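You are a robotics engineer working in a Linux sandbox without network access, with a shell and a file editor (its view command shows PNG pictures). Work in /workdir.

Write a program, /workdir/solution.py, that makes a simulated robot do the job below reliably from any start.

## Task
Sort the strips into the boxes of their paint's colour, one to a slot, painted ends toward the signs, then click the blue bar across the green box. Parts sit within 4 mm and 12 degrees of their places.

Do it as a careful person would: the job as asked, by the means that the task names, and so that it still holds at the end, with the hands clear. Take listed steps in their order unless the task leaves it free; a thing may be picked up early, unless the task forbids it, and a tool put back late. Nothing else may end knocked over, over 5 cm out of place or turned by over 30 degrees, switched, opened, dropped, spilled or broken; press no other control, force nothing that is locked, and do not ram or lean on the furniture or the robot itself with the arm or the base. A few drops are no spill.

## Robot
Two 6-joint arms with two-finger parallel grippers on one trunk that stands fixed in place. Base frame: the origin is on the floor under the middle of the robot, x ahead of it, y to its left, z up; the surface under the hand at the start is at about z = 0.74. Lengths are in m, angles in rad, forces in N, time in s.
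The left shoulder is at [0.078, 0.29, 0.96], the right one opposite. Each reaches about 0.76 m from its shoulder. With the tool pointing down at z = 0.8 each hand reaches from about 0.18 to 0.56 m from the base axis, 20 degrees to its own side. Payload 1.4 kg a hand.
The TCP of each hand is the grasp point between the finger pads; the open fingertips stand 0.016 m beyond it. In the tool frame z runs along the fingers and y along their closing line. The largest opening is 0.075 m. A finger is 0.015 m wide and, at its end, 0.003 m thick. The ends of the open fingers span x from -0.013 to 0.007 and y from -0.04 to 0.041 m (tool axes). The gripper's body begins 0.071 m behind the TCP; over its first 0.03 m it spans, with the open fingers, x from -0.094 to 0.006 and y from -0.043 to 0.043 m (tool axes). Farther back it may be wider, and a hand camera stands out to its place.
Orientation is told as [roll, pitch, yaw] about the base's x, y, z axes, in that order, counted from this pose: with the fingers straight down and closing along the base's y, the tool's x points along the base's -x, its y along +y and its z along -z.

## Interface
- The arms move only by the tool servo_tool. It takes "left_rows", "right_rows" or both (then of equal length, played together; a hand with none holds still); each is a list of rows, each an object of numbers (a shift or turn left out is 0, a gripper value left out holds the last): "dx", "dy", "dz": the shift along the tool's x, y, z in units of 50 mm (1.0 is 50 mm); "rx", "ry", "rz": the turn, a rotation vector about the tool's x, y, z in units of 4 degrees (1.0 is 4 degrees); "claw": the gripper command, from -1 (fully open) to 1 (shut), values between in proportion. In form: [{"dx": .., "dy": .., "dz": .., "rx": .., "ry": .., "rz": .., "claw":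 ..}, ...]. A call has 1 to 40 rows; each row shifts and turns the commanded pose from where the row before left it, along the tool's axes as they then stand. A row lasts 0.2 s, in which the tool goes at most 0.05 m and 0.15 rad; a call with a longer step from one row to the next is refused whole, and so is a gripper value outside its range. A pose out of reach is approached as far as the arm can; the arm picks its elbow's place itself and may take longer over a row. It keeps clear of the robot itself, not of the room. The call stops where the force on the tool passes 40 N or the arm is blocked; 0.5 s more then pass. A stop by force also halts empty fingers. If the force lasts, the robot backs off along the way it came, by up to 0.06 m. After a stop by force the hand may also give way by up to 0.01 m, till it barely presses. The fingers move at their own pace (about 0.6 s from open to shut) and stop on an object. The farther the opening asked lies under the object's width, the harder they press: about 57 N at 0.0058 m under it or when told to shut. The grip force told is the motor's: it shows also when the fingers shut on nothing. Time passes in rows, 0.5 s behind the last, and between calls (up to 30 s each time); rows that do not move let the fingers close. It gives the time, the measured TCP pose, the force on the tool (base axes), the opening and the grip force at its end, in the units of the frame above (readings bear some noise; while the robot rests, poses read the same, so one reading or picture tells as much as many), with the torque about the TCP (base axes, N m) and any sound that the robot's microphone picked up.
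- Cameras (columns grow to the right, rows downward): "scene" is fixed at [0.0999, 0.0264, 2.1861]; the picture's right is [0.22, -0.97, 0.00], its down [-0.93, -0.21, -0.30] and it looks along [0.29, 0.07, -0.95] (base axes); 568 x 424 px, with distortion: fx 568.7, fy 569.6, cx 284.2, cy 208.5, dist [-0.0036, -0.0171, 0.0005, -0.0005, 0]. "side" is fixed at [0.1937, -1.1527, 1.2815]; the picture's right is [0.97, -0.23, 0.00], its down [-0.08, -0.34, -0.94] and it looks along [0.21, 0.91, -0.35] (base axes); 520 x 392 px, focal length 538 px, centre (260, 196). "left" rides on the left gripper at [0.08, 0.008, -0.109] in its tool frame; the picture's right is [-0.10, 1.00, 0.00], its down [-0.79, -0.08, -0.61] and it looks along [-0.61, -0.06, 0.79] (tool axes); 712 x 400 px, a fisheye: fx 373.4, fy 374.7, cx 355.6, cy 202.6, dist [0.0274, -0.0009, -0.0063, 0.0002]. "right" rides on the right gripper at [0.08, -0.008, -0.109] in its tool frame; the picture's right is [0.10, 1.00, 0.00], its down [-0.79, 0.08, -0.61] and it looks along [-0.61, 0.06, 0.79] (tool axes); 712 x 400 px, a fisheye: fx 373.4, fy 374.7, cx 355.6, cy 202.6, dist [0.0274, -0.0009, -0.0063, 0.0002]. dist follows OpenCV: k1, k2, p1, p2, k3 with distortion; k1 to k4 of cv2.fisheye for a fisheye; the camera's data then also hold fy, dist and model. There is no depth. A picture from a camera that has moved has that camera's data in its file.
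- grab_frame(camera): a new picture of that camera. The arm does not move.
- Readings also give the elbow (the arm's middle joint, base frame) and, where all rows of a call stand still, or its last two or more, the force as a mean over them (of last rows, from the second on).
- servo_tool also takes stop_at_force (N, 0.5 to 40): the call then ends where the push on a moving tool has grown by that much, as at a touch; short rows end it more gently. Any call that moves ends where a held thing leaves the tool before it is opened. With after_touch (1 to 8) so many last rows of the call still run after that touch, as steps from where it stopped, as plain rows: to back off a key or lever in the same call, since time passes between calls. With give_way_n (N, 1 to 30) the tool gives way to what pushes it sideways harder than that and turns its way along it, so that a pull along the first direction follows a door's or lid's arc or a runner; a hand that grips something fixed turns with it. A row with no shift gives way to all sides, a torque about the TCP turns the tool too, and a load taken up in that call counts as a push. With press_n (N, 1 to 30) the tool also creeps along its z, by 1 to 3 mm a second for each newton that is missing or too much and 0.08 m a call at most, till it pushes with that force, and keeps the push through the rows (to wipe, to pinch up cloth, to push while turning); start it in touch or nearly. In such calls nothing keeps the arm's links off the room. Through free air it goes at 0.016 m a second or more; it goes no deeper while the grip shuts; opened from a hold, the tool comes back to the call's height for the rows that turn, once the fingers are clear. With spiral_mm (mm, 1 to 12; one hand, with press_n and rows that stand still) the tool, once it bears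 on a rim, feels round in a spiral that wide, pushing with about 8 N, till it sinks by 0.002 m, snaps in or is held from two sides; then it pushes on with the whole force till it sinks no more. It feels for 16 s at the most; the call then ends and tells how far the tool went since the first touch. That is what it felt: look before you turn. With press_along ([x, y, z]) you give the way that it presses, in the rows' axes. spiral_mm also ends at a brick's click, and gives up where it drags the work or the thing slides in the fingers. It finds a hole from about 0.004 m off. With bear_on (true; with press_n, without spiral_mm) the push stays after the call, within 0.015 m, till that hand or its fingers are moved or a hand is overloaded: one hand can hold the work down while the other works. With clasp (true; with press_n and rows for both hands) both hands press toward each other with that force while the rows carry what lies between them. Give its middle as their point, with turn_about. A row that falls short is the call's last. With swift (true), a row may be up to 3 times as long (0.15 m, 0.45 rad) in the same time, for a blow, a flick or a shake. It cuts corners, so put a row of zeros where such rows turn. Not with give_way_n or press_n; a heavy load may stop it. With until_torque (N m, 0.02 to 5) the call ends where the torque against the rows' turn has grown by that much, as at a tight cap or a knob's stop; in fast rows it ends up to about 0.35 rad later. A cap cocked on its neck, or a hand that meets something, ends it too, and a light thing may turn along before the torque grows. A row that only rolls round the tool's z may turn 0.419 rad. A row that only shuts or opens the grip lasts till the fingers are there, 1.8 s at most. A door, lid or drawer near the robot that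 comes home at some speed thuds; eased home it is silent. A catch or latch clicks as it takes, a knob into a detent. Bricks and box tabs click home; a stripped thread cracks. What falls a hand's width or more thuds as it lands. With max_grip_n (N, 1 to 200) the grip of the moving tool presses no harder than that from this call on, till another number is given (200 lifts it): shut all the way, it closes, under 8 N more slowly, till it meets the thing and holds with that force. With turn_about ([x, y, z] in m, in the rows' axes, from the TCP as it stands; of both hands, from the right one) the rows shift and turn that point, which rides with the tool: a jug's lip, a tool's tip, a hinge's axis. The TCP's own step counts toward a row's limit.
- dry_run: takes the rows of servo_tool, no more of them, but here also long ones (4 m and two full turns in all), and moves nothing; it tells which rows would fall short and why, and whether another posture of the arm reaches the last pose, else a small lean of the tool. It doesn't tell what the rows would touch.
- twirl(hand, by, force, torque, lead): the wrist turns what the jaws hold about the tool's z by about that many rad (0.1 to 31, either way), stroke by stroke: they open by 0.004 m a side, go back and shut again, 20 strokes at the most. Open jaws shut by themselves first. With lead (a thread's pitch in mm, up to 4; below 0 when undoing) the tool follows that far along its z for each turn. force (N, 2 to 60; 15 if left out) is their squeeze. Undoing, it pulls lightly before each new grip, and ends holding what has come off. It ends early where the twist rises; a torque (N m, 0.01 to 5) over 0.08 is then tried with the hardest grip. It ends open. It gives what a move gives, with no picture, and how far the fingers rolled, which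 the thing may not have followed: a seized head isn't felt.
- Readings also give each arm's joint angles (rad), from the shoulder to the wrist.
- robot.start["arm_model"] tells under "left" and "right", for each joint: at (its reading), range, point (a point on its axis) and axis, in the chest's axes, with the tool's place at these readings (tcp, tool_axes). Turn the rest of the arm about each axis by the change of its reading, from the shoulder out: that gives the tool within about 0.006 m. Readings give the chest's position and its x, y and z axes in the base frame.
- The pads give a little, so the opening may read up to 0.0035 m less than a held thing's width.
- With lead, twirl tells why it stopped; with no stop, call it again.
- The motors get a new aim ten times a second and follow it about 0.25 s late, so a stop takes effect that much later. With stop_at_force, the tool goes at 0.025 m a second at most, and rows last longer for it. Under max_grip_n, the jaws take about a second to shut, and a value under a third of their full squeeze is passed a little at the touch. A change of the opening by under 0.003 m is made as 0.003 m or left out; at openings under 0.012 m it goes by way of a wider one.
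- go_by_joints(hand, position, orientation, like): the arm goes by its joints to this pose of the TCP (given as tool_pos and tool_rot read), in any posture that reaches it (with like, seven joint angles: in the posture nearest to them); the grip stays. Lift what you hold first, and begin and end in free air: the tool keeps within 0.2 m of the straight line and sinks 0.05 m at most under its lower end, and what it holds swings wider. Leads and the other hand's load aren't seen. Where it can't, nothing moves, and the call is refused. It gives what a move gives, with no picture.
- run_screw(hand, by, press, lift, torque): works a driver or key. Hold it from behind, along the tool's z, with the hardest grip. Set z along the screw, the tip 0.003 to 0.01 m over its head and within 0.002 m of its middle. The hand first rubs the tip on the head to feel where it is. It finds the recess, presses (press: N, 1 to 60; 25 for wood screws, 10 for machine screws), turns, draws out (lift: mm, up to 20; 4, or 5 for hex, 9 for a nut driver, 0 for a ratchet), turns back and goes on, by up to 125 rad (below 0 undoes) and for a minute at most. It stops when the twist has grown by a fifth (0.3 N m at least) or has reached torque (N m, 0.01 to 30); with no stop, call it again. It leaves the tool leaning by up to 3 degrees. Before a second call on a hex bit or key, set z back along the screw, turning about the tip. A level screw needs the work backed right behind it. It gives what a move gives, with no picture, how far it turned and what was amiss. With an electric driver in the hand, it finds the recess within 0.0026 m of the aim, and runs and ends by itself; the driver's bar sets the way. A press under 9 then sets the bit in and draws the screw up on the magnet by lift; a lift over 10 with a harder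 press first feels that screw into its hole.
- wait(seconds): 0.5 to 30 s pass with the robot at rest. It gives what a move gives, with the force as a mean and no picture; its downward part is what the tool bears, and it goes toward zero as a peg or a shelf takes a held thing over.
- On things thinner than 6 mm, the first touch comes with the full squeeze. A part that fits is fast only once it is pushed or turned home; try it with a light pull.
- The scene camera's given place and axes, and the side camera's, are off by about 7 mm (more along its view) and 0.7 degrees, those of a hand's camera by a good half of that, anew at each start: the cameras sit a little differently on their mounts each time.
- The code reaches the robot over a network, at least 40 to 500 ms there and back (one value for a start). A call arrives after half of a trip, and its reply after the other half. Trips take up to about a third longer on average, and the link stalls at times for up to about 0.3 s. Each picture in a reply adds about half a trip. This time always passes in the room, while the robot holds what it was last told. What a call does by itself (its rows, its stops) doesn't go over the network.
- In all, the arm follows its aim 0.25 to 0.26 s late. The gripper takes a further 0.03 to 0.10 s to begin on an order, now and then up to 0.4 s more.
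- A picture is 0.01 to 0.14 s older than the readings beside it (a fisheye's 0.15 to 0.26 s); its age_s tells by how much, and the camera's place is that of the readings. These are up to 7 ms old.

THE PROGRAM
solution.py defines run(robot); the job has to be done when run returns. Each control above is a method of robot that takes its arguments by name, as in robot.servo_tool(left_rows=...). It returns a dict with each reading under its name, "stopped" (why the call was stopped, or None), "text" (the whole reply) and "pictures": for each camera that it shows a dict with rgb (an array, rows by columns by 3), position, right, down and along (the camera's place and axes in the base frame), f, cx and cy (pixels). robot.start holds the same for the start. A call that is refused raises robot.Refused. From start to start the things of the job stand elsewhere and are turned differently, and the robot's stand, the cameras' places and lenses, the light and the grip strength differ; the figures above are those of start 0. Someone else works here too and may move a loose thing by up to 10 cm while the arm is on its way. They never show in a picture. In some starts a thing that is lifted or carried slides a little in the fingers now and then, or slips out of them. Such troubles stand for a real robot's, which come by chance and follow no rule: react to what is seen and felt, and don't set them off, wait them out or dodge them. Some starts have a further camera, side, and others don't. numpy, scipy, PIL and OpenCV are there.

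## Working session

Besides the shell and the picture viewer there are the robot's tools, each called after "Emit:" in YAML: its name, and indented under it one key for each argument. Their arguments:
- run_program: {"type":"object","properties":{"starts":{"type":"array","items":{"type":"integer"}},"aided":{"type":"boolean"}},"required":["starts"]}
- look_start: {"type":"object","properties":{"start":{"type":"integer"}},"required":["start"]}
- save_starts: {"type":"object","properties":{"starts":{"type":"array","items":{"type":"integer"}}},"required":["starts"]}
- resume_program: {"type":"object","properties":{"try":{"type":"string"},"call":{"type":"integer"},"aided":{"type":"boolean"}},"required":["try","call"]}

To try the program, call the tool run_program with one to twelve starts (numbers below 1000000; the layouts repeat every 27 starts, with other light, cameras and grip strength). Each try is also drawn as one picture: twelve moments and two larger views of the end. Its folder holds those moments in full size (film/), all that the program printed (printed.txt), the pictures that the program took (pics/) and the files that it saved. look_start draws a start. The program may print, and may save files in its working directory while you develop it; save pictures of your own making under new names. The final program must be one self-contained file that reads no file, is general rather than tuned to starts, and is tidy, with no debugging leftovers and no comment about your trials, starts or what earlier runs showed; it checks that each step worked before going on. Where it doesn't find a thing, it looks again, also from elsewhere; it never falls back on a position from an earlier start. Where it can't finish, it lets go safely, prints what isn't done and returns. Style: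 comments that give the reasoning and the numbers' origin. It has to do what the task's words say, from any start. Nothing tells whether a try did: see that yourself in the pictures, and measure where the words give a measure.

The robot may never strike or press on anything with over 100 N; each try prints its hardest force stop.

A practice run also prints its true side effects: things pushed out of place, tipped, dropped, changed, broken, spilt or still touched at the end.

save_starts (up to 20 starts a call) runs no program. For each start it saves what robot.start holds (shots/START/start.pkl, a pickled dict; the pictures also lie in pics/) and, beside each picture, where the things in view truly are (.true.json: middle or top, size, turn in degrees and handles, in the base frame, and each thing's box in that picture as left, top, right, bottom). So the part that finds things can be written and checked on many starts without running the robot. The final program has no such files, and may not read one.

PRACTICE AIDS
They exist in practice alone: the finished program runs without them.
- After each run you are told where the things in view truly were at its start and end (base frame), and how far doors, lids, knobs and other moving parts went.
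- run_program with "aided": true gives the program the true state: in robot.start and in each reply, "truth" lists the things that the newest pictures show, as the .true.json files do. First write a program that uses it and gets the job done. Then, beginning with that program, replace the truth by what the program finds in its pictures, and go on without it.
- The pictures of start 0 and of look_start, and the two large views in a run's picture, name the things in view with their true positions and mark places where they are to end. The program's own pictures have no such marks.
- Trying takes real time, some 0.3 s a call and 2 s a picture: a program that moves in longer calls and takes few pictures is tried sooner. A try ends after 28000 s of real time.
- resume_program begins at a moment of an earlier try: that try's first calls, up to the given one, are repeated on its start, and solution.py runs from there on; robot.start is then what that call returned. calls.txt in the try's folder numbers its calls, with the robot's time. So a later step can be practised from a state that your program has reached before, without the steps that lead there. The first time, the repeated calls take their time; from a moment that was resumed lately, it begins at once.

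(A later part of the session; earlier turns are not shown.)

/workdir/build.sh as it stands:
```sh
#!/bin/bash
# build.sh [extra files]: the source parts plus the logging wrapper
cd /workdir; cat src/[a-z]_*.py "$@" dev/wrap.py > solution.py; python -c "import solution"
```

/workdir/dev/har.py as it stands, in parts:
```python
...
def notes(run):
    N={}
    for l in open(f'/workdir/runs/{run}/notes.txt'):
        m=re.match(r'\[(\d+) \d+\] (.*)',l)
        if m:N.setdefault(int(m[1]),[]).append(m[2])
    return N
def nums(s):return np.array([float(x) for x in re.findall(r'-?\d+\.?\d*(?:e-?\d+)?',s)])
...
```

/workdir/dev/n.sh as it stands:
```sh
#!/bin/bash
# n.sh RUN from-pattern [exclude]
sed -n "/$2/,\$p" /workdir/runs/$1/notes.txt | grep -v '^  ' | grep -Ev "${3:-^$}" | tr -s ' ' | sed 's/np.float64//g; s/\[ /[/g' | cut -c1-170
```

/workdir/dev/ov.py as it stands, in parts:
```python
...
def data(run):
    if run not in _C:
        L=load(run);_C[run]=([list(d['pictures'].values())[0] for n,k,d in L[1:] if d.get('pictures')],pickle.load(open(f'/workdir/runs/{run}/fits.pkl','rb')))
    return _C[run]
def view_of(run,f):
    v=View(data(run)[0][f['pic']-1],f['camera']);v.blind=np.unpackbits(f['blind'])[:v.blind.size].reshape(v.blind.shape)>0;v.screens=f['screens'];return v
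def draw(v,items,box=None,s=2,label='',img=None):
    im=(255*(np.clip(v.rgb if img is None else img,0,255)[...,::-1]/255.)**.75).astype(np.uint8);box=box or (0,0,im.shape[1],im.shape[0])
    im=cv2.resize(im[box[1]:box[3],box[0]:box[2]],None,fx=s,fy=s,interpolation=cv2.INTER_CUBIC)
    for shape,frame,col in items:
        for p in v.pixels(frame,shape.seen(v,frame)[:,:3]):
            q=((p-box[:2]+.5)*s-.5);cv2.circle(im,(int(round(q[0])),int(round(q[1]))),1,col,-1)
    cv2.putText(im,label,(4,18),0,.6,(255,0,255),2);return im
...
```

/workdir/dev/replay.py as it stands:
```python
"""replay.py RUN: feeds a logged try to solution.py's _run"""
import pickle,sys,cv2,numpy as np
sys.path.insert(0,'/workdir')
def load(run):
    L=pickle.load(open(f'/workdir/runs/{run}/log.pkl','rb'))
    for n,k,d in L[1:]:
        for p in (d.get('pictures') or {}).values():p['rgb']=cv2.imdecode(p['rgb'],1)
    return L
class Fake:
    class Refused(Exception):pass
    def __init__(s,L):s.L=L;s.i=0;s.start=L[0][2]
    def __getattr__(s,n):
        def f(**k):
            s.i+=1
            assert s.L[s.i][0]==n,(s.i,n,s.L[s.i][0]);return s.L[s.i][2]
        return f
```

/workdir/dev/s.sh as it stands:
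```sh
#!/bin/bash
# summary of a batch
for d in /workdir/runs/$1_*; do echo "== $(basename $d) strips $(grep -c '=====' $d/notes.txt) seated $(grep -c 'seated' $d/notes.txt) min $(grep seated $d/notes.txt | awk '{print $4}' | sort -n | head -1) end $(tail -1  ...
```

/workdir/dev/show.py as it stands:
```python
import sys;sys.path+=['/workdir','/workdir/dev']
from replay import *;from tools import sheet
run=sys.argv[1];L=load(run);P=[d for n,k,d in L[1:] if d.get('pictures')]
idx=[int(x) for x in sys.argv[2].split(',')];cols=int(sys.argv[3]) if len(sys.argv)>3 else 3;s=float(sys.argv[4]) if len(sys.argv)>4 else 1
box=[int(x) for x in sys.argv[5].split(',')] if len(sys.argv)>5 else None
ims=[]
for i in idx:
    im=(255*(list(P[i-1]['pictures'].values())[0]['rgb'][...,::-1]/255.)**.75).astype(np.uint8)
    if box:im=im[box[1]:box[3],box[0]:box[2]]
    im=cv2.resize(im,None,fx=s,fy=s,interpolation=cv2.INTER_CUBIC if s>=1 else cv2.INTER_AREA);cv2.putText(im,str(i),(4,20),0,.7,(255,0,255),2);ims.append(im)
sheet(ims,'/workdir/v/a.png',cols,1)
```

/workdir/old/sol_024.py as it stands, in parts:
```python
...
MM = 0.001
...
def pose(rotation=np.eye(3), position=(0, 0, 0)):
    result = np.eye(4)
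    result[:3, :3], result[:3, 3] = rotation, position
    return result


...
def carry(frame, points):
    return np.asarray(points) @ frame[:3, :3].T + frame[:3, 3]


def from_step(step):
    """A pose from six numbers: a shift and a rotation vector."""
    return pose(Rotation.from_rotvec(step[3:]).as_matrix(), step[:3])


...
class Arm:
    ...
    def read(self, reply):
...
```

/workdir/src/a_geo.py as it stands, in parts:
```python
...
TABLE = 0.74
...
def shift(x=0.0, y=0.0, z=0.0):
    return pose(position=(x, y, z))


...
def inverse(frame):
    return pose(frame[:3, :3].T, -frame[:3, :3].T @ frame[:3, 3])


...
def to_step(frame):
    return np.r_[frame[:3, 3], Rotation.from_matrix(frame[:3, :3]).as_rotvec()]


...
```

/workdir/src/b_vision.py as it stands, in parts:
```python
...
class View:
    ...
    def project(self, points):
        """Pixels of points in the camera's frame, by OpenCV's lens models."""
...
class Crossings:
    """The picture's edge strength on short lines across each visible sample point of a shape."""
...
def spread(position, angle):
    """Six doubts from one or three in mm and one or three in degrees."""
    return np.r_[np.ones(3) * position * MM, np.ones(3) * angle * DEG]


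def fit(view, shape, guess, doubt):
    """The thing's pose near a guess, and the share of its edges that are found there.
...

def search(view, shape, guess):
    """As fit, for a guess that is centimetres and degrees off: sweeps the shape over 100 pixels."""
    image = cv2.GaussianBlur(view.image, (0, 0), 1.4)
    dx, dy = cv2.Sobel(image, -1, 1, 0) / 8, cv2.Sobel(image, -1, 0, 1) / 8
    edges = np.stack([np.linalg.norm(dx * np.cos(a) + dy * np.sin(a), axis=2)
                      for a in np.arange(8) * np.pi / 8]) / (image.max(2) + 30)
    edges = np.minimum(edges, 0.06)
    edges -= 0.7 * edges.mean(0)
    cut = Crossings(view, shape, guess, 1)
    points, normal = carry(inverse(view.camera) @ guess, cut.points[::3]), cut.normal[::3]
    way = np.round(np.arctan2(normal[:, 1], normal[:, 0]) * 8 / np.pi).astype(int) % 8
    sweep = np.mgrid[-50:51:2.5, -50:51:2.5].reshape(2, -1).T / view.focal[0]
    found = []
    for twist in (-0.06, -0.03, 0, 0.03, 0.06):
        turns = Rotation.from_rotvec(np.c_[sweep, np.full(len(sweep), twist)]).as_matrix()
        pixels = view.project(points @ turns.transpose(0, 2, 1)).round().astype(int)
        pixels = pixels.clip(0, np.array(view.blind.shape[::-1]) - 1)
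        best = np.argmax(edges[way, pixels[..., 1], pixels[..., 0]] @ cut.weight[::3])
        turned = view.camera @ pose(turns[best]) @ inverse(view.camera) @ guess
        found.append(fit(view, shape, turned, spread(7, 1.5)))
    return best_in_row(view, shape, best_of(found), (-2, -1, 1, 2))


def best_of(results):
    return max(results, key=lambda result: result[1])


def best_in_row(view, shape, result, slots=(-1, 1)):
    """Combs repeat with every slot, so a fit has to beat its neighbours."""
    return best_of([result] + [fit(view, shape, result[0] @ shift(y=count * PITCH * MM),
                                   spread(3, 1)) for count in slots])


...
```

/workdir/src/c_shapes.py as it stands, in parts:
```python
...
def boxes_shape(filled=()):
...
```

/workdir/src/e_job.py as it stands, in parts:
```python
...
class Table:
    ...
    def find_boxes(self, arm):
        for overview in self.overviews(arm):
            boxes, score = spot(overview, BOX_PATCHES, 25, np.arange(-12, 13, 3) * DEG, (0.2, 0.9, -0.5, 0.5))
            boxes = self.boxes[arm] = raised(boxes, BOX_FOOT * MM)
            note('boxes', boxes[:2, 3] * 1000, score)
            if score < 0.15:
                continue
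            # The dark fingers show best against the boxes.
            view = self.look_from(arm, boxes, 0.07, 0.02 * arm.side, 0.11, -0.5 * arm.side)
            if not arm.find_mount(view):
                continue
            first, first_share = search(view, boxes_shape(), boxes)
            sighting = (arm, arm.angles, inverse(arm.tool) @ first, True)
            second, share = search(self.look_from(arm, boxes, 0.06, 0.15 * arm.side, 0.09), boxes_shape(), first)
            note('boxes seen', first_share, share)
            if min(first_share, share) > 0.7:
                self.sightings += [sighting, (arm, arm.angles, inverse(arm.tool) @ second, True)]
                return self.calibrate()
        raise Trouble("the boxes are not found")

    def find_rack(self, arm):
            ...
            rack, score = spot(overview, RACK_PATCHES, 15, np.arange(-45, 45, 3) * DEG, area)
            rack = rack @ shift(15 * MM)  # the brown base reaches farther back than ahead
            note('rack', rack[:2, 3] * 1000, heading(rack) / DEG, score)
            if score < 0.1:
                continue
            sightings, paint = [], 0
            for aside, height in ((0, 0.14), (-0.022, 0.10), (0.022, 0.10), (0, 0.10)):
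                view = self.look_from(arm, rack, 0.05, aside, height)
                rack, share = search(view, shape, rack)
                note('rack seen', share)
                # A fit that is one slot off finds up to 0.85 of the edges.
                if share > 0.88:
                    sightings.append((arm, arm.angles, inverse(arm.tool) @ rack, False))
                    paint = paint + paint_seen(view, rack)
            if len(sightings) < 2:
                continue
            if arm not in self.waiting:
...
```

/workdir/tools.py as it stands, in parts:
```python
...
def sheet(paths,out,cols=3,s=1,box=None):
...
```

Emit:
run_program:
  starts: [304,307,315,316,299,300,302,303]

```text
start 304: the program ran to its end; ended at 863 s after 605 calls; force stops 0; side effects: none; picture: runs/025_start304/film.png
truly, at the start (base frame, m): yellow-tipped strip middle [0.535, 0.544, 0.766], turned -108.0 degrees; green-tipped strip middle [0.528, 0.523, 0.766], turned -108.0 degrees; green-tipped strip middle [0.521, 0.503, 0.766], turned 72.0 degrees; yellow-tipped strip middle [0.514, 0.482, 0.766], turned -108.0 degrees; green-tipped strip middle [0.508, 0.461, 0.766], turned -108.0 degrees; yellow-tipped strip middle [0.501, 0.44, 0.766], turned 72.0 degrees; yellow-tipped strip middle [0.494, 0.419, 0.766], turned -108.0 degrees; green-tipped strip middle [0.487, 0.398, 0.766], turned -108.0 degrees; green-tipped strip middle [0.493, -0.197, 0.766], turned -119.0 degrees; red-tipped strip middle [0.482, -0.216, 0.766], turned 61.0 degrees; green-tipped strip middle [0.471, -0.235, 0.766], turned -119.0 degrees; green-tipped strip middle [0.461, -0.255, 0.766], turned -119.0 degrees; red-tipped strip middle [0.45, -0.274, 0.766],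 turned -119.0 degrees; red-tipped strip middle [0.439, -0.293, 0.766], turned -119.0 degrees; green-tipped strip middle [0.428, -0.312, 0.766], turned 61.0 degrees; red-tipped strip middle [0.417, -0.331, 0.766], turned -119.0 degrees
truly, at the end (base frame, m): yellow-tipped strip middle [0.509, 0.286, 0.766], turned -90.0 degrees; green-tipped strip middle [0.509, 0.167, 0.766], turned -90.0 degrees; green-tipped strip middle [0.509, 0.101, 0.766], turned -90.0 degrees; yellow-tipped strip middle [0.511, 0.264, 0.766], turned -90.0 degrees; green-tipped strip middle [0.511, 0.145, 0.766], turned -90.0 degrees; yellow-tipped strip middle [0.511, 0.22, 0.766], turned -90.0 degrees; yellow-tipped strip middle [0.511, 0.242, 0.766], turned -90.0 degrees; green-tipped strip middle [0.511, 0.123, 0.766], turned -90.0 degrees; green-tipped strip middle [0.51, 0.013, 0.766], turned -90.0 degrees; red-tipped strip middle [0.51, -0.04, 0.766], turned -90.0 degrees; green-tipped strip middle [0.51, 0.035, 0.766], turned -90.0 degrees; green-tipped strip middle [0.509, 0.057, 0.766], turned -90.0 degrees; red-tipped strip middle [0.509, -0.106, 0.766], turned -90.0 degrees; red-tipped strip middle [0.511, -0.084, 0.766], turned -90.0 degrees; green-tipped strip middle [0.509, 0.079, 0.766], turned -90.0 degrees; red-tipped strip middle [0.511, -0.062, 0.766], turned -90.0 degrees
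Done: 16 strips are in their slots and the bar has clicked in.

start 307: the program ran to its end; ended at 969 s after 716 calls; force stops 0; side effects: none; picture: runs/025_start307/film.png
truly, at the start (base frame, m): yellow-tipped strip middle [0.528, 0.414, 0.766], turned -79.0 degrees; green-tipped strip middle [0.532, 0.392, 0.766], turned -79.0 degrees; green-tipped strip middle [0.537, 0.371, 0.766], turned 101.0 degrees; yellow-tipped strip middle [0.541, 0.349, 0.766], turned -79.0 degrees; green-tipped strip middle [0.545, 0.327, 0.766], turned -79.0 degrees; yellow-tipped strip middle [0.549, 0.306, 0.766], turned 101.0 degrees; yellow-tipped strip middle [0.553, 0.284, 0.766], turned -79.0 degrees; green-tipped strip middle [0.557, 0.263, 0.766], turned -79.0 degrees; green-tipped strip middle [0.45, -0.247, 0.766], turned -104.0 degrees; red-tipped strip middle [0.445, -0.269, 0.766], turned 76.0 degrees; green-tipped strip middle [0.439, -0.29, 0.766], turned -104.0 degrees; green-tipped strip middle [0.434, -0.311, 0.766], turned -104.0 degrees; red-tipped strip middle [0.429, -0.333, 0.766], turned -104.0 degrees; red-tipped strip middle [0.424, -0.354, 0.766], turned -104.0 degrees; green-tipped strip middle [0.419, -0.375, 0.766], turned 76.0 degrees; red-tipped strip middle [0.414, -0.397, 0.766], turned -104.0 degrees
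truly, at the end (base frame, m): yellow-tipped strip middle [0.561, 0.186, 0.766], turned -90.0 degrees; green-tipped strip middle [0.559, 0.066, 0.766], turned -90.0 degrees; green-tipped strip middle [0.559, 0.001, 0.766], turned -90.0 degrees; yellow-tipped strip middle [0.56, 0.164, 0.766], turned -90.0 degrees; green-tipped strip middle [0.56, 0.045, 0.766], turned -90.0 degrees; yellow-tipped strip middle [0.561, 0.12, 0.766], turned -90.0 degrees; yellow-tipped strip middle [0.561, 0.142, 0.766], turned -90.0 degrees; green-tipped strip middle [0.561, 0.023, 0.766], turned -90.0 degrees; green-tipped strip middle [0.561, -0.087, 0.766], turned -90.0 degrees; red-tipped strip middle [0.561, -0.14, 0.766], turned -90.0 degrees; green-tipped strip middle [0.559, -0.065, 0.766], turned -90.0 degrees; green-tipped strip middle [0.561, -0.043, 0.766], turned -90.0 degrees; red-tipped strip middle [0.561, -0.206, 0.766], turned -90.0 degrees; red-tipped strip middle [0.559, -0.184, 0.766], turned -90.0 degrees; green-tipped strip middle [0.56, -0.021, 0.766], turned -90.0 degrees; red-tipped strip middle [0.561, -0.162, 0.766], turned -90.0 degrees
Done: 16 strips are in their slots and the bar has clicked in.

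start 315: the program ran to its end; ended at 782 s after 586 calls; force stops 0; side effects: none; picture: runs/025_start315/film.png
truly, at the start (base frame, m): yellow-tipped strip middle [0.542, 0.415, 0.766], turned -96.0 degrees; green-tipped strip middle [0.54, 0.393, 0.766], turned -96.0 degrees; green-tipped strip middle [0.537, 0.371, 0.766], turned 84.0 degrees; yellow-tipped strip middle [0.535, 0.349, 0.766], turned -96.0 degrees; green-tipped strip middle [0.532, 0.327, 0.766], turned -96.0 degrees; yellow-tipped strip middle [0.53, 0.305, 0.766], turned 84.0 degrees; yellow-tipped strip middle [0.528, 0.283, 0.766], turned -96.0 degrees; green-tipped strip middle [0.525, 0.261, 0.766], turned -96.0 degrees; green-tipped strip middle [0.421, -0.299, 0.766], turned -71.0 degrees; red-tipped strip middle [0.428, -0.32, 0.766], turned 109.0 degrees; green-tipped strip middle [0.435, -0.34, 0.766], turned -71.0 degrees; green-tipped strip middle [0.443, -0.361, 0.766], turned -71.0 degrees; red-tipped strip middle [0.45, -0.382, 0.766], turned -71.0 degrees; red-tipped strip middle [0.457, -0.402, 0.766], turned -71.0 degrees; green-tipped strip middle [0.465, -0.423, 0.766], turned 109.0 degrees; red-tipped strip middle [0.472, -0.444, 0.766], turned -71.0 degrees
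truly, at the end (base frame, m): yellow-tipped strip middle [0.56, 0.186, 0.766], turned -90.0 degrees; green-tipped strip middle [0.56, 0.067, 0.766], turned -90.0 degrees; green-tipped strip middle [0.56, 0.001, 0.766], turned -90.0 degrees; yellow-tipped strip middle [0.561, 0.163, 0.766], turned -90.0 degrees; green-tipped strip middle [0.559, 0.044, 0.766], turned -90.0 degrees; yellow-tipped strip middle [0.561, 0.12, 0.766], turned -90.0 degrees; yellow-tipped strip middle [0.561, 0.142, 0.766], turned -90.0 degrees; green-tipped strip middle [0.559, 0.023, 0.766], turned -90.0 degrees; green-tipped strip middle [0.559, -0.087, 0.766], turned -90.0 degrees; red-tipped strip middle [0.561, -0.14, 0.766], turned -90.0 degrees; green-tipped strip middle [0.56, -0.065, 0.766], turned -90.0 degrees; green-tipped strip middle [0.561, -0.043, 0.766], turned -90.0 degrees; red-tipped strip middle [0.561, -0.206, 0.766], turned -90.0 degrees; red-tipped strip middle [0.56, -0.184, 0.766], turned -90.0 degrees; green-tipped strip middle [0.561, -0.021, 0.766], turned -90.0 degrees; red-tipped strip middle [0.561, -0.162, 0.766], turned -90.0 degrees
Done: 16 strips are in their slots and the bar has clicked in.

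start 316: the program ran to its end; ended at 943 s after 613 calls; force stops 0; side effects: none; picture: runs/025_start316/film.png
truly, at the start (base frame, m): yellow-tipped strip middle [0.549, 0.382, 0.766], turned -126.0 degrees; green-tipped strip middle [0.536, 0.364, 0.766], turned -126.0 degrees; green-tipped strip middle [0.523, 0.347, 0.766], turned 54.0 degrees; yellow-tipped strip middle [0.509, 0.329, 0.766], turned -126.0 degrees; green-tipped strip middle [0.496, 0.311, 0.766], turned -126.0 degrees; yellow-tipped strip middle [0.483, 0.293, 0.766], turned 54.0 degrees; yellow-tipped strip middle [0.47, 0.276, 0.766], turned -126.0 degrees; green-tipped strip middle [0.457, 0.258, 0.766], turned -126.0 degrees; green-tipped strip middle [0.52, -0.345, 0.766], turned -86.0 degrees; red-tipped strip middle [0.521, -0.367, 0.766], turned 94.0 degrees; green-tipped strip middle [0.523, -0.389, 0.766], turned -86.0 degrees; green-tipped strip middle [0.524, -0.411, 0.766], turned -86.0 degrees; red-tipped strip middle [0.526, -0.433, 0.766], turned -86.0 degrees; red-tipped strip middle [0.527, -0.455, 0.766], turned -86.0 degrees; green-tipped strip middle [0.529, -0.477, 0.766], turned 94.0 degrees; red-tipped strip middle [0.53, -0.499, 0.766], turned -86.0 degrees
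truly, at the end (base frame, m): yellow-tipped strip middle [0.51, 0.136, 0.766], turned -90.0 degrees; green-tipped strip middle [0.509, 0.017, 0.766], turned -90.0 degrees; green-tipped strip middle [0.509, -0.049, 0.766], turned -90.0 degrees; yellow-tipped strip middle [0.51, 0.114, 0.766], turned -90.0 degrees; green-tipped strip middle [0.511, -0.005, 0.766], turned -90.0 degrees; yellow-tipped strip middle [0.511, 0.07, 0.766], turned -90.0 degrees; yellow-tipped strip middle [0.509, 0.092, 0.766], turned -90.0 degrees; green-tipped strip middle [0.51, -0.027, 0.766], turned -90.0 degrees; green-tipped strip middle [0.509, -0.137, 0.766], turned -90.0 degrees; red-tipped strip middle [0.509, -0.19, 0.766], turned -90.0 degrees; green-tipped strip middle [0.51, -0.115, 0.766], turned -90.0 degrees; green-tipped strip middle [0.509, -0.093, 0.766], turned -90.0 degrees; red-tipped strip middle [0.508, -0.256, 0.766], turned -90.0 degrees; red-tipped strip middle [0.51, -0.234, 0.766], turned -90.0 degrees; green-tipped strip middle [0.51, -0.071, 0.766], turned -90.0 degrees; red-tipped strip middle [0.511, -0.212, 0.766], turned -90.0 degrees
Done: 16 strips are in their slots and the bar has clicked in.

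start 299: the program ran to its end; ended at 114 s after 49 calls; force stops 0; side effects: none; picture: runs/025_start299/film.png
truly, at the start (base frame, m): yellow-tipped strip middle [0.394, 0.449, 0.766], turned -70.0 degrees; green-tipped strip middle [0.402, 0.428, 0.766], turned -70.0 degrees; green-tipped strip middle [0.409, 0.407, 0.766], turned 110.0 degrees; yellow-tipped strip middle [0.416, 0.387, 0.766], turned -70.0 degrees; green-tipped strip middle [0.424, 0.366, 0.766], turned -70.0 degrees; yellow-tipped strip middle [0.431, 0.345, 0.766], turned 110.0 degrees; yellow-tipped strip middle [0.439, 0.325, 0.766], turned -70.0 degrees; green-tipped strip middle [0.446, 0.304, 0.766], turned -70.0 degrees; green-tipped strip middle [0.488, -0.242, 0.766], turned -82.0 degrees; red-tipped strip middle [0.491, -0.263, 0.766], turned 98.0 degrees; green-tipped strip middle [0.494, -0.285, 0.766], turned -82.0 degrees; green-tipped strip middle [0.497, -0.307, 0.766], turned -82.0 degrees; red-tipped strip middle [0.5, -0.329, 0.766], turned -82.0 degrees; red-tipped strip middle [0.503, -0.35, 0.766], turned -82.0 degrees; green-tipped strip middle [0.506, -0.372, 0.766], turned 98.0 degrees; red-tipped strip middle [0.509, -0.394, 0.766], turned -82.0 degrees
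truly, at the end (base frame, m): yellow-tipped strip middle [0.394, 0.449, 0.766], turned -70.0 degrees; green-tipped strip middle [0.402, 0.428, 0.766], turned -70.0 degrees; green-tipped strip middle [0.409, 0.407, 0.766], turned 110.0 degrees; yellow-tipped strip middle [0.416, 0.387, 0.766], turned -70.0 degrees; green-tipped strip middle [0.424, 0.366, 0.766], turned -70.0 degrees; yellow-tipped strip middle [0.431, 0.345, 0.766], turned 110.0 degrees; yellow-tipped strip middle [0.439, 0.325, 0.766], turned -70.0 degrees; green-tipped strip middle [0.446, 0.304, 0.766], turned -70.0 degrees; green-tipped strip middle [0.488, -0.242, 0.766], turned -82.0 degrees; red-tipped strip middle [0.491, -0.263, 0.766], turned 98.0 degrees; green-tipped strip middle [0.494, -0.285, 0.766], turned -82.0 degrees; green-tipped strip middle [0.497, -0.307, 0.766], turned -82.0 degrees; red-tipped strip middle [0.5, -0.329, 0.766], turned -82.0 degrees; red-tipped strip middle [0.503, -0.35, 0.766], turned -82.0 degrees; green-tipped strip middle [0.506, -0.372, 0.766], turned 98.0 degrees; red-tipped strip middle [0.509, -0.394, 0.766], turned -82.0 degrees
Not done, because the boxes are not found: 0 strips are in their slots, the others are not, and the bar has not clicked in.

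start 300: the program ran to its end; ended at 1374 s after 754 calls; force stops 0; side effects: none; picture: runs/025_start300/film.png
truly, at the start (base frame, m): yellow-tipped strip middle [0.533, 0.373, 0.766], turned -103.0 degrees; green-tipped strip middle [0.528, 0.351, 0.766], turned -103.0 degrees; green-tipped strip middle [0.523, 0.33, 0.766], turned 77.0 degrees; yellow-tipped strip middle [0.518, 0.308, 0.766], turned -103.0 degrees; green-tipped strip middle [0.513, 0.287, 0.766], turned -103.0 degrees; yellow-tipped strip middle [0.508, 0.265, 0.766], turned 77.0 degrees; yellow-tipped strip middle [0.503, 0.244, 0.766], turned -103.0 degrees; green-tipped strip middle [0.498, 0.223, 0.766], turned -103.0 degrees; green-tipped strip middle [0.491, -0.346, 0.766], turned -101.0 degrees; red-tipped strip middle [0.487, -0.368, 0.766], turned 79.0 degrees; green-tipped strip middle [0.483, -0.389, 0.766], turned -101.0 degrees; green-tipped strip middle [0.479, -0.411, 0.766], turned -101.0 degrees; red-tipped strip middle [0.474, -0.432, 0.766], turned -101.0 degrees; red-tipped strip middle [0.47, -0.454, 0.766], turned -101.0 degrees; green-tipped strip middle [0.466, -0.476, 0.766], turned 79.0 degrees; red-tipped strip middle [0.462, -0.497, 0.766], turned -101.0 degrees
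truly, at the end (base frame, m): yellow-tipped strip middle [0.51, 0.136, 0.766], turned -90.0 degrees; green-tipped strip middle [0.51, 0.017, 0.766], turned -90.0 degrees; green-tipped strip middle [0.51, -0.049, 0.766], turned -90.0 degrees; yellow-tipped strip middle [0.509, 0.114, 0.766], turned -90.0 degrees; green-tipped strip middle [0.51, -0.006, 0.766], turned -90.0 degrees; yellow-tipped strip middle [0.51, 0.07, 0.766], turned -90.0 degrees; yellow-tipped strip middle [0.51, 0.092, 0.766], turned -90.0 degrees; green-tipped strip middle [0.51, -0.027, 0.766], turned -90.0 degrees; green-tipped strip middle [0.51, -0.137, 0.766], turned -90.0 degrees; red-tipped strip middle [0.509, -0.19, 0.766], turned -90.0 degrees; green-tipped strip middle [0.509, -0.115, 0.766], turned -90.0 degrees; green-tipped strip middle [0.51, -0.093, 0.766], turned -90.0 degrees; red-tipped strip middle [0.51, -0.256, 0.766], turned -90.0 degrees; red-tipped strip middle [0.511, -0.234, 0.766], turned -90.0 degrees; green-tipped strip middle [0.511, -0.071, 0.766], turned -90.0 degrees; red-tipped strip middle [0.511, -0.212, 0.766], turned -90.0 degrees
Done: 16 strips are in their slots and the bar has clicked in.

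start 302: the program ran to its end; ended at 1031 s after 654 calls; force stops 0; side effects: none; picture: runs/025_start302/film.png
truly, at the start (base frame, m): yellow-tipped strip middle [0.423, 0.553, 0.766], turned -82.0 degrees; green-tipped strip middle [0.426, 0.531, 0.766], turned -82.0 degrees; green-tipped strip middle [0.429, 0.51, 0.766], turned 98.0 degrees; yellow-tipped strip middle [0.432, 0.488, 0.766], turned -82.0 degrees; green-tipped strip middle [0.435, 0.466, 0.766], turned -82.0 degrees; yellow-tipped strip middle [0.438, 0.444, 0.766], turned 98.0 degrees; yellow-tipped strip middle [0.441, 0.422, 0.766], turned -82.0 degrees; green-tipped strip middle [0.444, 0.401, 0.766], turned -82.0 degrees; green-tipped strip middle [0.479, -0.212, 0.766], turned -72.0 degrees; red-tipped strip middle [0.486, -0.233, 0.766], turned 108.0 degrees; green-tipped strip middle [0.493, -0.254, 0.766], turned -72.0 degrees; green-tipped strip middle [0.5, -0.275, 0.766], turned -72.0 degrees; red-tipped strip middle [0.506, -0.296, 0.766], turned -72.0 degrees; red-tipped strip middle [0.513, -0.317, 0.766], turned -72.0 degrees; green-tipped strip middle [0.52, -0.338, 0.766], turned 108.0 degrees; red-tipped strip middle [0.527, -0.359, 0.766], turned -72.0 degrees
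truly, at the end (base frame, m): yellow-tipped strip middle [0.512, 0.286, 0.766], turned -90.0 degrees; green-tipped strip middle [0.51, 0.167, 0.766], turned -90.0 degrees; green-tipped strip middle [0.511, 0.101, 0.766], turned -90.0 degrees; yellow-tipped strip middle [0.511, 0.264, 0.766], turned -90.0 degrees; green-tipped strip middle [0.51, 0.144, 0.766], turned -90.0 degrees; yellow-tipped strip middle [0.51, 0.22, 0.766], turned -90.0 degrees; yellow-tipped strip middle [0.51, 0.242, 0.766], turned -90.0 degrees; green-tipped strip middle [0.511, 0.122, 0.766], turned -90.0 degrees; green-tipped strip middle [0.51, 0.013, 0.766], turned -90.0 degrees; red-tipped strip middle [0.51, -0.04, 0.766], turned -90.0 degrees; green-tipped strip middle [0.509, 0.035, 0.766], turned -90.0 degrees; green-tipped strip middle [0.51, 0.057, 0.766], turned -90.0 degrees; red-tipped strip middle [0.509, -0.106, 0.766], turned -90.0 degrees; red-tipped strip middle [0.51, -0.084, 0.766], turned -90.0 degrees; green-tipped strip middle [0.511, 0.079, 0.766], turned -90.0 degrees; red-tipped strip middle [0.51, -0.062, 0.766], turned -90.0 degrees
Done: 16 strips are in their slots and the bar has clicked in.

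start 303: the program ran to its end; ended at 1096 s after 637 calls; force stops 0; side effects: none; picture: runs/025_start303/film.png
truly, at the start (base frame, m): yellow-tipped strip middle [0.485, 0.429, 0.766], turned -97.0 degrees; green-tipped strip middle [0.482, 0.407, 0.766], turned -97.0 degrees; green-tipped strip middle [0.48, 0.385, 0.766], turned 83.0 degrees; yellow-tipped strip middle [0.477, 0.363, 0.766], turned -97.0 degrees; green-tipped strip middle [0.474, 0.342, 0.766], turned -97.0 degrees; yellow-tipped strip middle [0.472, 0.32, 0.766], turned 83.0 degrees; yellow-tipped strip middle [0.469, 0.298, 0.766], turned -97.0 degrees; green-tipped strip middle [0.466, 0.276, 0.766], turned -97.0 degrees; green-tipped strip middle [0.523, -0.297, 0.766], turned -104.0 degrees; red-tipped strip middle [0.517, -0.318, 0.766], turned 76.0 degrees; green-tipped strip middle [0.512, -0.34, 0.766], turned -104.0 degrees; green-tipped strip middle [0.507, -0.361, 0.766], turned -104.0 degrees; red-tipped strip middle [0.502, -0.383, 0.766], turned -104.0 degrees; red-tipped strip middle [0.497, -0.404, 0.766], turned -104.0 degrees; green-tipped strip middle [0.492, -0.425, 0.766], turned 76.0 degrees; red-tipped strip middle [0.487, -0.447, 0.766], turned -104.0 degrees
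truly, at the end (base frame, m): yellow-tipped strip middle [0.511, 0.186, 0.766], turned -90.0 degrees; green-tipped strip middle [0.51, 0.067, 0.766], turned -90.0 degrees; green-tipped strip middle [0.511, 0.0, 0.766], turned -90.0 degrees; yellow-tipped strip middle [0.511, 0.164, 0.766], turned -90.0 degrees; green-tipped strip middle [0.51, 0.044, 0.766], turned -90.0 degrees; yellow-tipped strip middle [0.51, 0.12, 0.766], turned -90.0 degrees; yellow-tipped strip middle [0.51, 0.142, 0.766], turned -90.0 degrees; green-tipped strip middle [0.509, 0.023, 0.766], turned -90.0 degrees; green-tipped strip middle [0.509, -0.087, 0.766], turned -90.0 degrees; red-tipped strip middle [0.511, -0.14, 0.766], turned -90.0 degrees; green-tipped strip middle [0.511, -0.065, 0.766], turned -90.0 degrees; green-tipped strip middle [0.511, -0.043, 0.766], turned -90.0 degrees; red-tipped strip middle [0.511, -0.206, 0.766], turned -90.0 degrees; red-tipped strip middle [0.511, -0.184, 0.766], turned -90.0 degrees; green-tipped strip middle [0.51, -0.021, 0.766], turned -90.0 degrees; red-tipped strip middle [0.509, -0.162, 0.766], turned -90.0 degrees
Done: 16 strips are in their slots and the bar has clicked in.
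```

```bash
cd /workdir; dev/s.sh 025 | grep -v SOUND; dev/n.sh 025_start299 '^' | head -40; python dev/show.py 025_start299 1,2,3,4,9,10 3 0.7
```

```text
== 025_start299 strips 0 seated 0 min  end [23 108] GIVE UP Trouble('the boxes are not found')
== 025_start300 strips 16 seated 16 min 0.96 end [211 1364] press -15.26 [511.44 -50.41 804.77] [-4.9  3.  20
[64 362] TROUBLE Trouble('the strip has moved in the fingers')
[171 1041] STOP stopped in row 6 (left hand): the held thing left the tool; the commanded pose is now the measured one []
[171 1041] TROUBLE Dropped('the left hand is empty')
[181 1086] TROUBLE Moved('the bar is not where it was')
[193 1205] TROUBLE Trouble('the bar does not lie in its notches')
== 025_start302 strips 16 seated 16 min 0.97 end [186 1023] press -11.65 [501.09  96.01 803.09] [-6.2  3.6 23
[168 869] TROUBLE Moved('a thing lies out of reach')
[173 891] TROUBLE Moved('a thing lies out of reach')
== 025_start303 strips 16 seated 16 min 0.96 end [180 1087] press -12.84 [507.63  -8.24 801.85] [-3.2  1.6 22
[165 937] TROUBLE Trouble('the fingers do not line up')
== 025_start304 strips 16 seated 16 min 0.95 end [159 856] press -11.91 [500.35  90.51 801.94] [-4.3  0.9 21.
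[105 536] TROUBLE Trouble('the strip has moved in the fingers')
== 025_start307 strips 16 seated 16 min 0.97 end [203 962] press -13.64 [561.1  -20.19 801.94] [-4.  -1.5 21.
[174 768] TROUBLE Trouble('the fingers do not line up')
[180 787] TROUBLE Moved('a thing lies out of reach')
[187 813] TROUBLE Moved('the bar is not where it was')
== 025_start315 strips 16 seated 16 min 0.99 end [158 775] press -14.68 [558.92   2.76 802.02] [-9.5  5.2 24.
== 025_start316 strips 16 seated 16 min 0.92 end [168 935] press -15.5 [512.42 -55.88 803.12] [-7.9  6.9 24.3
[1 7] boxes [548. 22.] 0.81
[2 13] mount right 0.91 [-2.39 -0.98 0.38 6.59 -2.47 8.92]
[3 17] boxes seen 0.88 0.87
[3 17] joints [0. 0. 0. 0. 0. 0. -1.58 9.57 -21.23 -29.39 -8.32 51.21 -23.51 15.69 -12.31] 0.58
[4 24] scene 0.86 [-1.73 -15.08 14.82 -0.01 0.02 5.97]
[4 24] rack [508.92 -312.43] 6.0 0.67
[5 28] rack seen 0.99
[6 31] rack seen 1.0
[7 35] rack seen 0.99
[8 38] rack seen 0.99
[8 38] [24. 45. 48. 48. 48. 39. 42. 33.] [0. 0. 0. 0. 0. 0. 0. 0.]
[8 38] GrGGRRgR
[8 38] joints [0. 0. 0. 0. 0. 0. -8.33 22.19 -41.68 -26.14 0.91 62.56 3.85 -1.21 3.97] 0.59
[9 43] scene 0.86 [-5.39 -15.19 14.46 -0.03 0.02 0.11]
[9 43] boxes [551. 37.] 0.81
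[10 48] mount left 0.88 [2.78 3.6 -7.27 0.31 -5.52 -1.64]
[11 53] boxes seen 0.32 0.85
[12 58] boxes [554. 19.] 0.68
[13 62] mount left 0.87 [0.04 0.03 -0.12 0.15 -0.09 0.59]
[14 67] boxes seen 0.3 0.86
[15 72] boxes [527. 13.] 0.62
[16 76] mount left 0.9 [-0.08 0.06 0.08 0.35 -1.18 1.27]
[17 80] boxes seen 0.49 0.86
[18 86] boxes [557. -26.] 0.54
[19 90] mount left 0.91 [-0.03 0.15 -0.16 1.58 -1.47 4.45]
[20 95] boxes seen 0.31 0.54
[21 100] boxes [485. 58.] 0.32
[22 103] mount left 0.89 [-0.02 -0.25 0.33 -2.94 1.64 -7.83]
[23 108] boxes seen 0.6 0.9
[23 108] GIVE UP Trouble('the boxes are not found')
```

View /workdir/v/a.png

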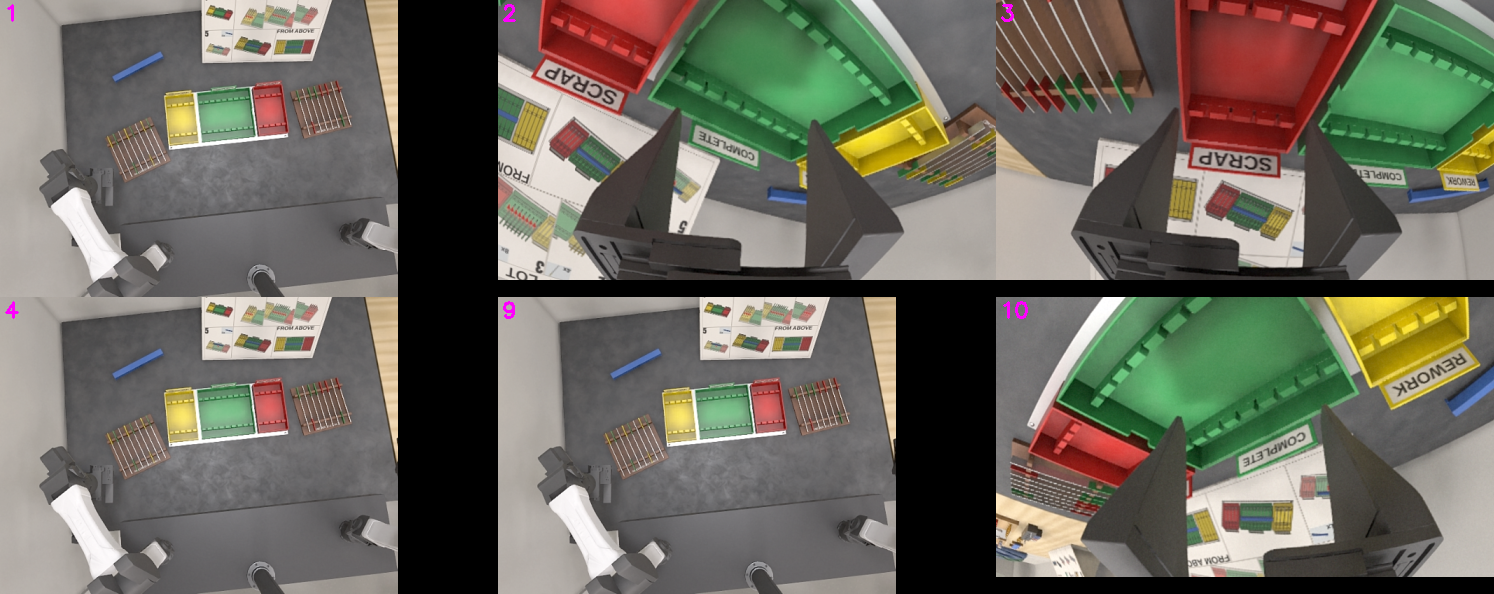

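```bash
cd /workdir/dev; cat > t23.py <<'E'
from har import *
from ov import data,view_of,draw
import glob,time
sys.path.append('/workdir');from tools import sheet
nb=len(boxes_shape().rows)
def first_views(run):
    P,F=data(run);N=notes(run);out=[]
    for k in sorted(N):
        if any(l.startswith('mount') for l in N[k]):
            # the search of picture k is logged under k, that of k+1 under k+1
            for j in (k,k+1):
                fs=[f for f in F if f['pic']==j and f['rows']==nb]
                if fs:out.append((j,fs))
    return out
if __name__=='__main__':
  for run in sorted(glob.glob('/workdir/runs/02[2-5]_*')):
    run=run.split('/')[-1];N=notes(run);s=''
    for l in sum(N.values(),[]):
        if l.startswith('joints'):last=l
    print(run,np.round(nums(last)[:12]).astype(int),[l[11:] for l in sum(N.values(),[]) if l.startswith('boxes seen')][:2])
  run='025_start299';ims=[]
  for j,fs in first_views(run)[2:6]:
    f=max(fs,key=lambda f:f['share']);v=view_of(run,f);g=shift(.551,.037,TABLE+.0055)
    ims.append(draw(v,[(boxes_shape(),f['frame'],(255,0,255)),(boxes_shape(),g,(255,255,0))],None,1,f"{j} {f['share']:.2f}"));print(j,to_step(inverse(g)@f['frame'])*1000)
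  sheet(ims,'/workdir/v/a.png',2,1)
E
python t23.py
```

```text
022_start200 [ 22  16 -22  -1 -57 -34 -44  21 -26  25  61  33] ['0.91 0.88', '0.88 0.9']
022_start205 [ -6   0   0  12  -1 -17  -1  14 -13  50 -29 -65] ['0.88 0.88', '0.88 0.89']
022_start212 [ 29  19 -30  20  -7  11  13  12 -28 -33  11 -21] ['0.88 0.86', '0.88 0.85']
022_start216 [ 34  11  -5  60  16  -5   8  20 -24   2  38 -13] ['0.89 0.88', '0.88 0.89']
023_start0 [ 33   9  -2  60  16  -6  12  20 -22   2  36 -22] ['0.87 0.87', '0.85 0.87']
023_start23 [ 26  16 -25  17  -3  20  13  10 -25 -34   8 -26] ['0.87 0.87', '0.89 0.86']
024_start298 [ 33  14 -20  27 -16  27  36  15 -33 -24 -63 -38] ['0.89 0.88', '0.87 0.87']
024_start301 [-13  -3  -4 -37  30 -41 -32  23 -31  12  46 -18] ['0.86 0.86', '0.9 0.87']
024_start308 [ 21  17 -23   0 -56 -35 -42  19 -23  24  61  30] ['0.87 0.89', '0.88 0.87']
024_start313 [ -5   4  -5  14   2  -9  -5  17 -18  50 -26 -57] ['0.89 0.87', '0.87 0.88']
025_start299 [  0   0   0   0   0   0  -8  22 -42 -26   1  63] ['0.88 0.87', '0.32 0.85']
025_start300 [ 39  33 -38  76 -12 -70   6  10 -19  -9  21 -51] ['0.9 0.87', '0.88 0.89']
025_start302 [ 13  -2  12  35   2 -12   6  15 -20  34   8  13] ['0.87 0.87', '0.84 0.86']
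025_start303 [  5  23 -27  44  12 -65   8  19 -26  28 -29  -7] ['0.89 0.85', '0.85 0.86']
025_start304 [ -2  14 -12  45   5 -55  14  11 -10  41 -54 -97] ['0.87 0.86', '0.89 0.89']
025_start307 [-19   8 -17  -4   1  -1  -9   7  -6  39 -40  36] ['0.89 0.87', '0.91 0.88']
025_start315 [ 18  11 -15  28   7 -78  23   6 -19 -30  -9  17] ['0.86 0.85', '0.87 0.89']
025_start316 [ 14  12 -18  16  -7  -6 -24   7 -12   8  53 -22] ['0.87 0.86', '0.9 0.89']
10 [ -6.0874   2.5374   4.6346 -57.2039  10.3419  42.2983]
11 [-35.8842  -2.2765   9.3262 -72.9442  12.0777  44.3697]
13 [-26.2954   0.6058 -16.0533  -7.3074  68.3326 125.2061]
14 [-37.1689  -2.9502   6.8141 -71.766   14.3456  46.293 ]
```

View /workdir/v/a.png

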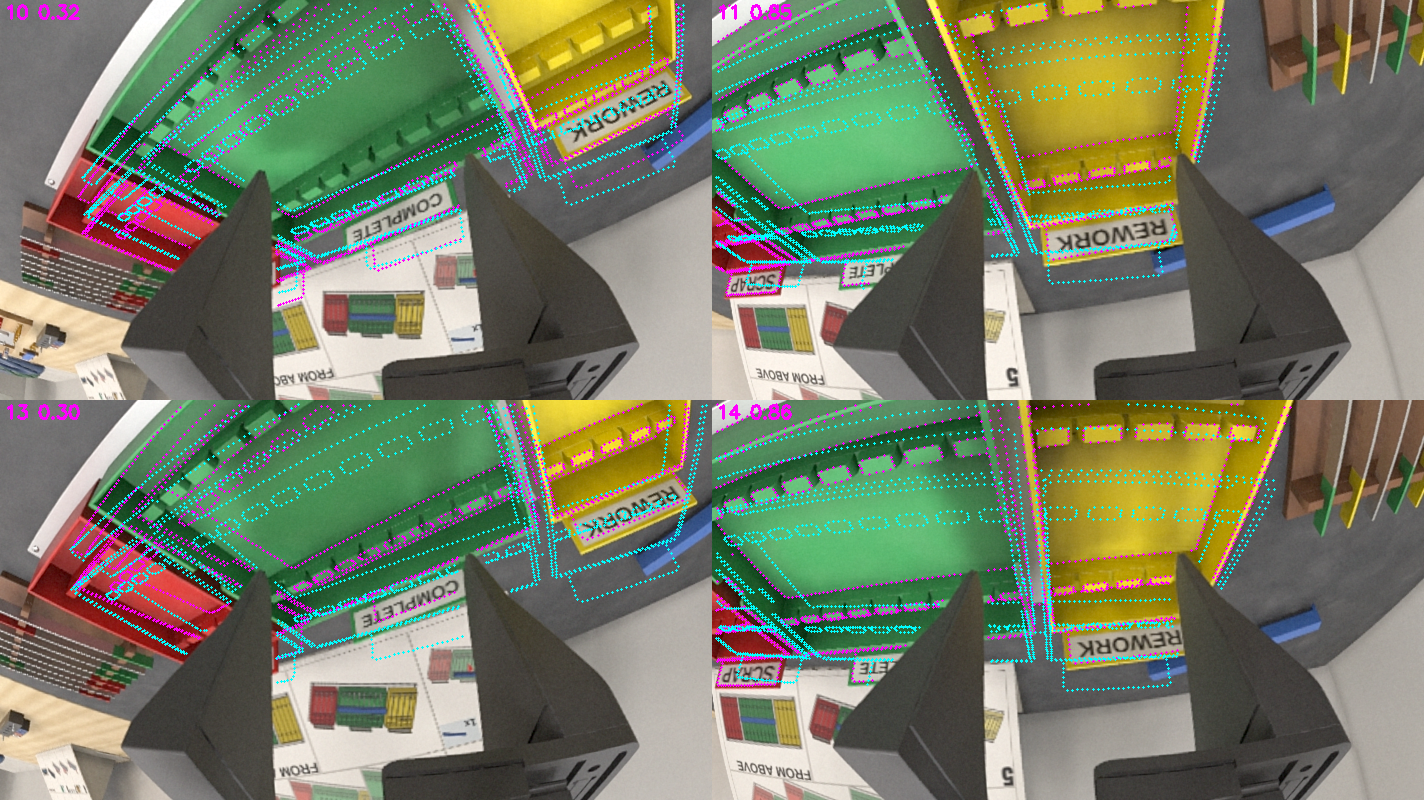

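```bash
cd /workdir; python - <<'E'
p='src/b_vision.py';s=open(p).read()
old=s[s.index('def search('):s.index('def best_of(')]
new='''def search(view, shape, guess, enough):
    """As fit, for a guess that is centimetres and degrees off.  Ends at a share that is enough."""
    image = cv2.GaussianBlur(view.image, (0, 0), 1.4)
    dx, dy = cv2.Sobel(image, -1, 1, 0) / 8, cv2.Sobel(image, -1, 0, 1) / 8
    edges = np.stack([np.linalg.norm(dx * np.cos(a) + dy * np.sin(a), axis=2)
                      for a in np.arange(8) * np.pi / 8]) / (image.max(2) + 30)
    edges = np.minimum(edges, 0.06)
    edges -= 0.7 * edges.mean(0)
    best = (guess, 0)
    for x, y in product((0, -24, 24), (0, -24, 24)):
        found = best_of(sweep(view, shape, guess @ shift(x * MM, y * MM), edges, twist)
                        for twist in (-0.08, -0.04, 0, 0.04, 0.08))
        best = best_of([best, best_in_row(view, shape, found, (-2, -1, 1, 2))])
        if best[1] > enough:
            break
    return best


def sweep(view, shape, guess, edges, twist):
    """Turn the shape about the camera, 60 pixels each way, and fit it where it meets the most
    edges.  edges holds their strength for eight directions."""
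    cut = Crossings(view, shape, guess, 1)
    points, normal = carry(inverse(view.camera) @ guess, cut.points[::3]), cut.normal[::3]
    way = np.round(np.arctan2(normal[:, 1], normal[:, 0]) * 8 / np.pi).astype(int) % 8
    swings = np.mgrid[-60:61:3, -60:61:3].reshape(2, -1).T / view.focal[0]
    turns = Rotation.from_rotvec(np.c_[swings, np.full(len(swings), twist)]).as_matrix()
    pixels = view.project(points @ turns.transpose(0, 2, 1)).round().astype(int)
    pixels = pixels.clip(0, np.array(view.blind.shape[::-1]) - 1)
    best = np.argmax(edges[way, pixels[..., 1], pixels[..., 0]] @ cut.weight[::3])
    turned = view.camera @ pose(turns[best]) @ inverse(view.camera) @ guess
    return fit(view, shape, turned, spread(7, 1.5))


'''
s=s.replace(old,new);open(p,'w').write(s)
p='src/e_job.py';s=open(p).read()
s=s.replace("search(view, boxes_shape(), boxes)","search(view, boxes_shape(), boxes, 0.8)").replace("boxes_shape(), first)","boxes_shape(), first, 0.8)").replace("search(view, shape, rack)","search(view, shape, rack, 0.92)")
open(p,'w').write(s)
E
./build.sh; cd dev; cat > t24.py <<'E'
from t23 import *
import importlib.util
sp=importlib.util.spec_from_file_location('o','/workdir/old/sol_024.py');O=importlib.util.module_from_spec(sp);sp.loader.exec_module(O)
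rng=np.random.default_rng(int(sys.argv[1]));n=0;ok=[0,0];T=0
for run in sorted(glob.glob('/workdir/runs/02[45]_*'))[int(sys.argv[1])::2]:
    run=run.split('/')[-1]
    for j,fs in first_views(run)[:4]:
        f=max(fs,key=lambda f:f['share'])
        if f['share']<.8:continue
        v=view_of(run,f)
        for k in range(2):
            g=f['frame']@from_step(rng.normal(size=6)*spread([22,22,10],[3,3,3]));n+=1
            t=time.time();b=search(v,boxes_shape(),g,.8);T+=time.time()-t
            for i,r in enumerate((O.search(v,O.boxes_shape(),g),b)):
                good=np.linalg.norm((r[0]-f['frame'])[:3,3])<.003;ok[i]+=good
                if i and not good:print(run,j,np.round(to_step(inverse(f['frame'])@g)*1000),r[1].round(2))
print(n,ok,T/n)
E
export OMP_NUM_THREADS=1; python t24.py 0 & python t24.py 1; wait
```

```text
025_start300 10 [ 34. -34. -25.  32. 133. -52.] 0.53
48 [np.int64(42), np.int64(47)] 2.7673955957094827
46 [np.int64(35), np.int64(46)] 3.7056297426638394
```

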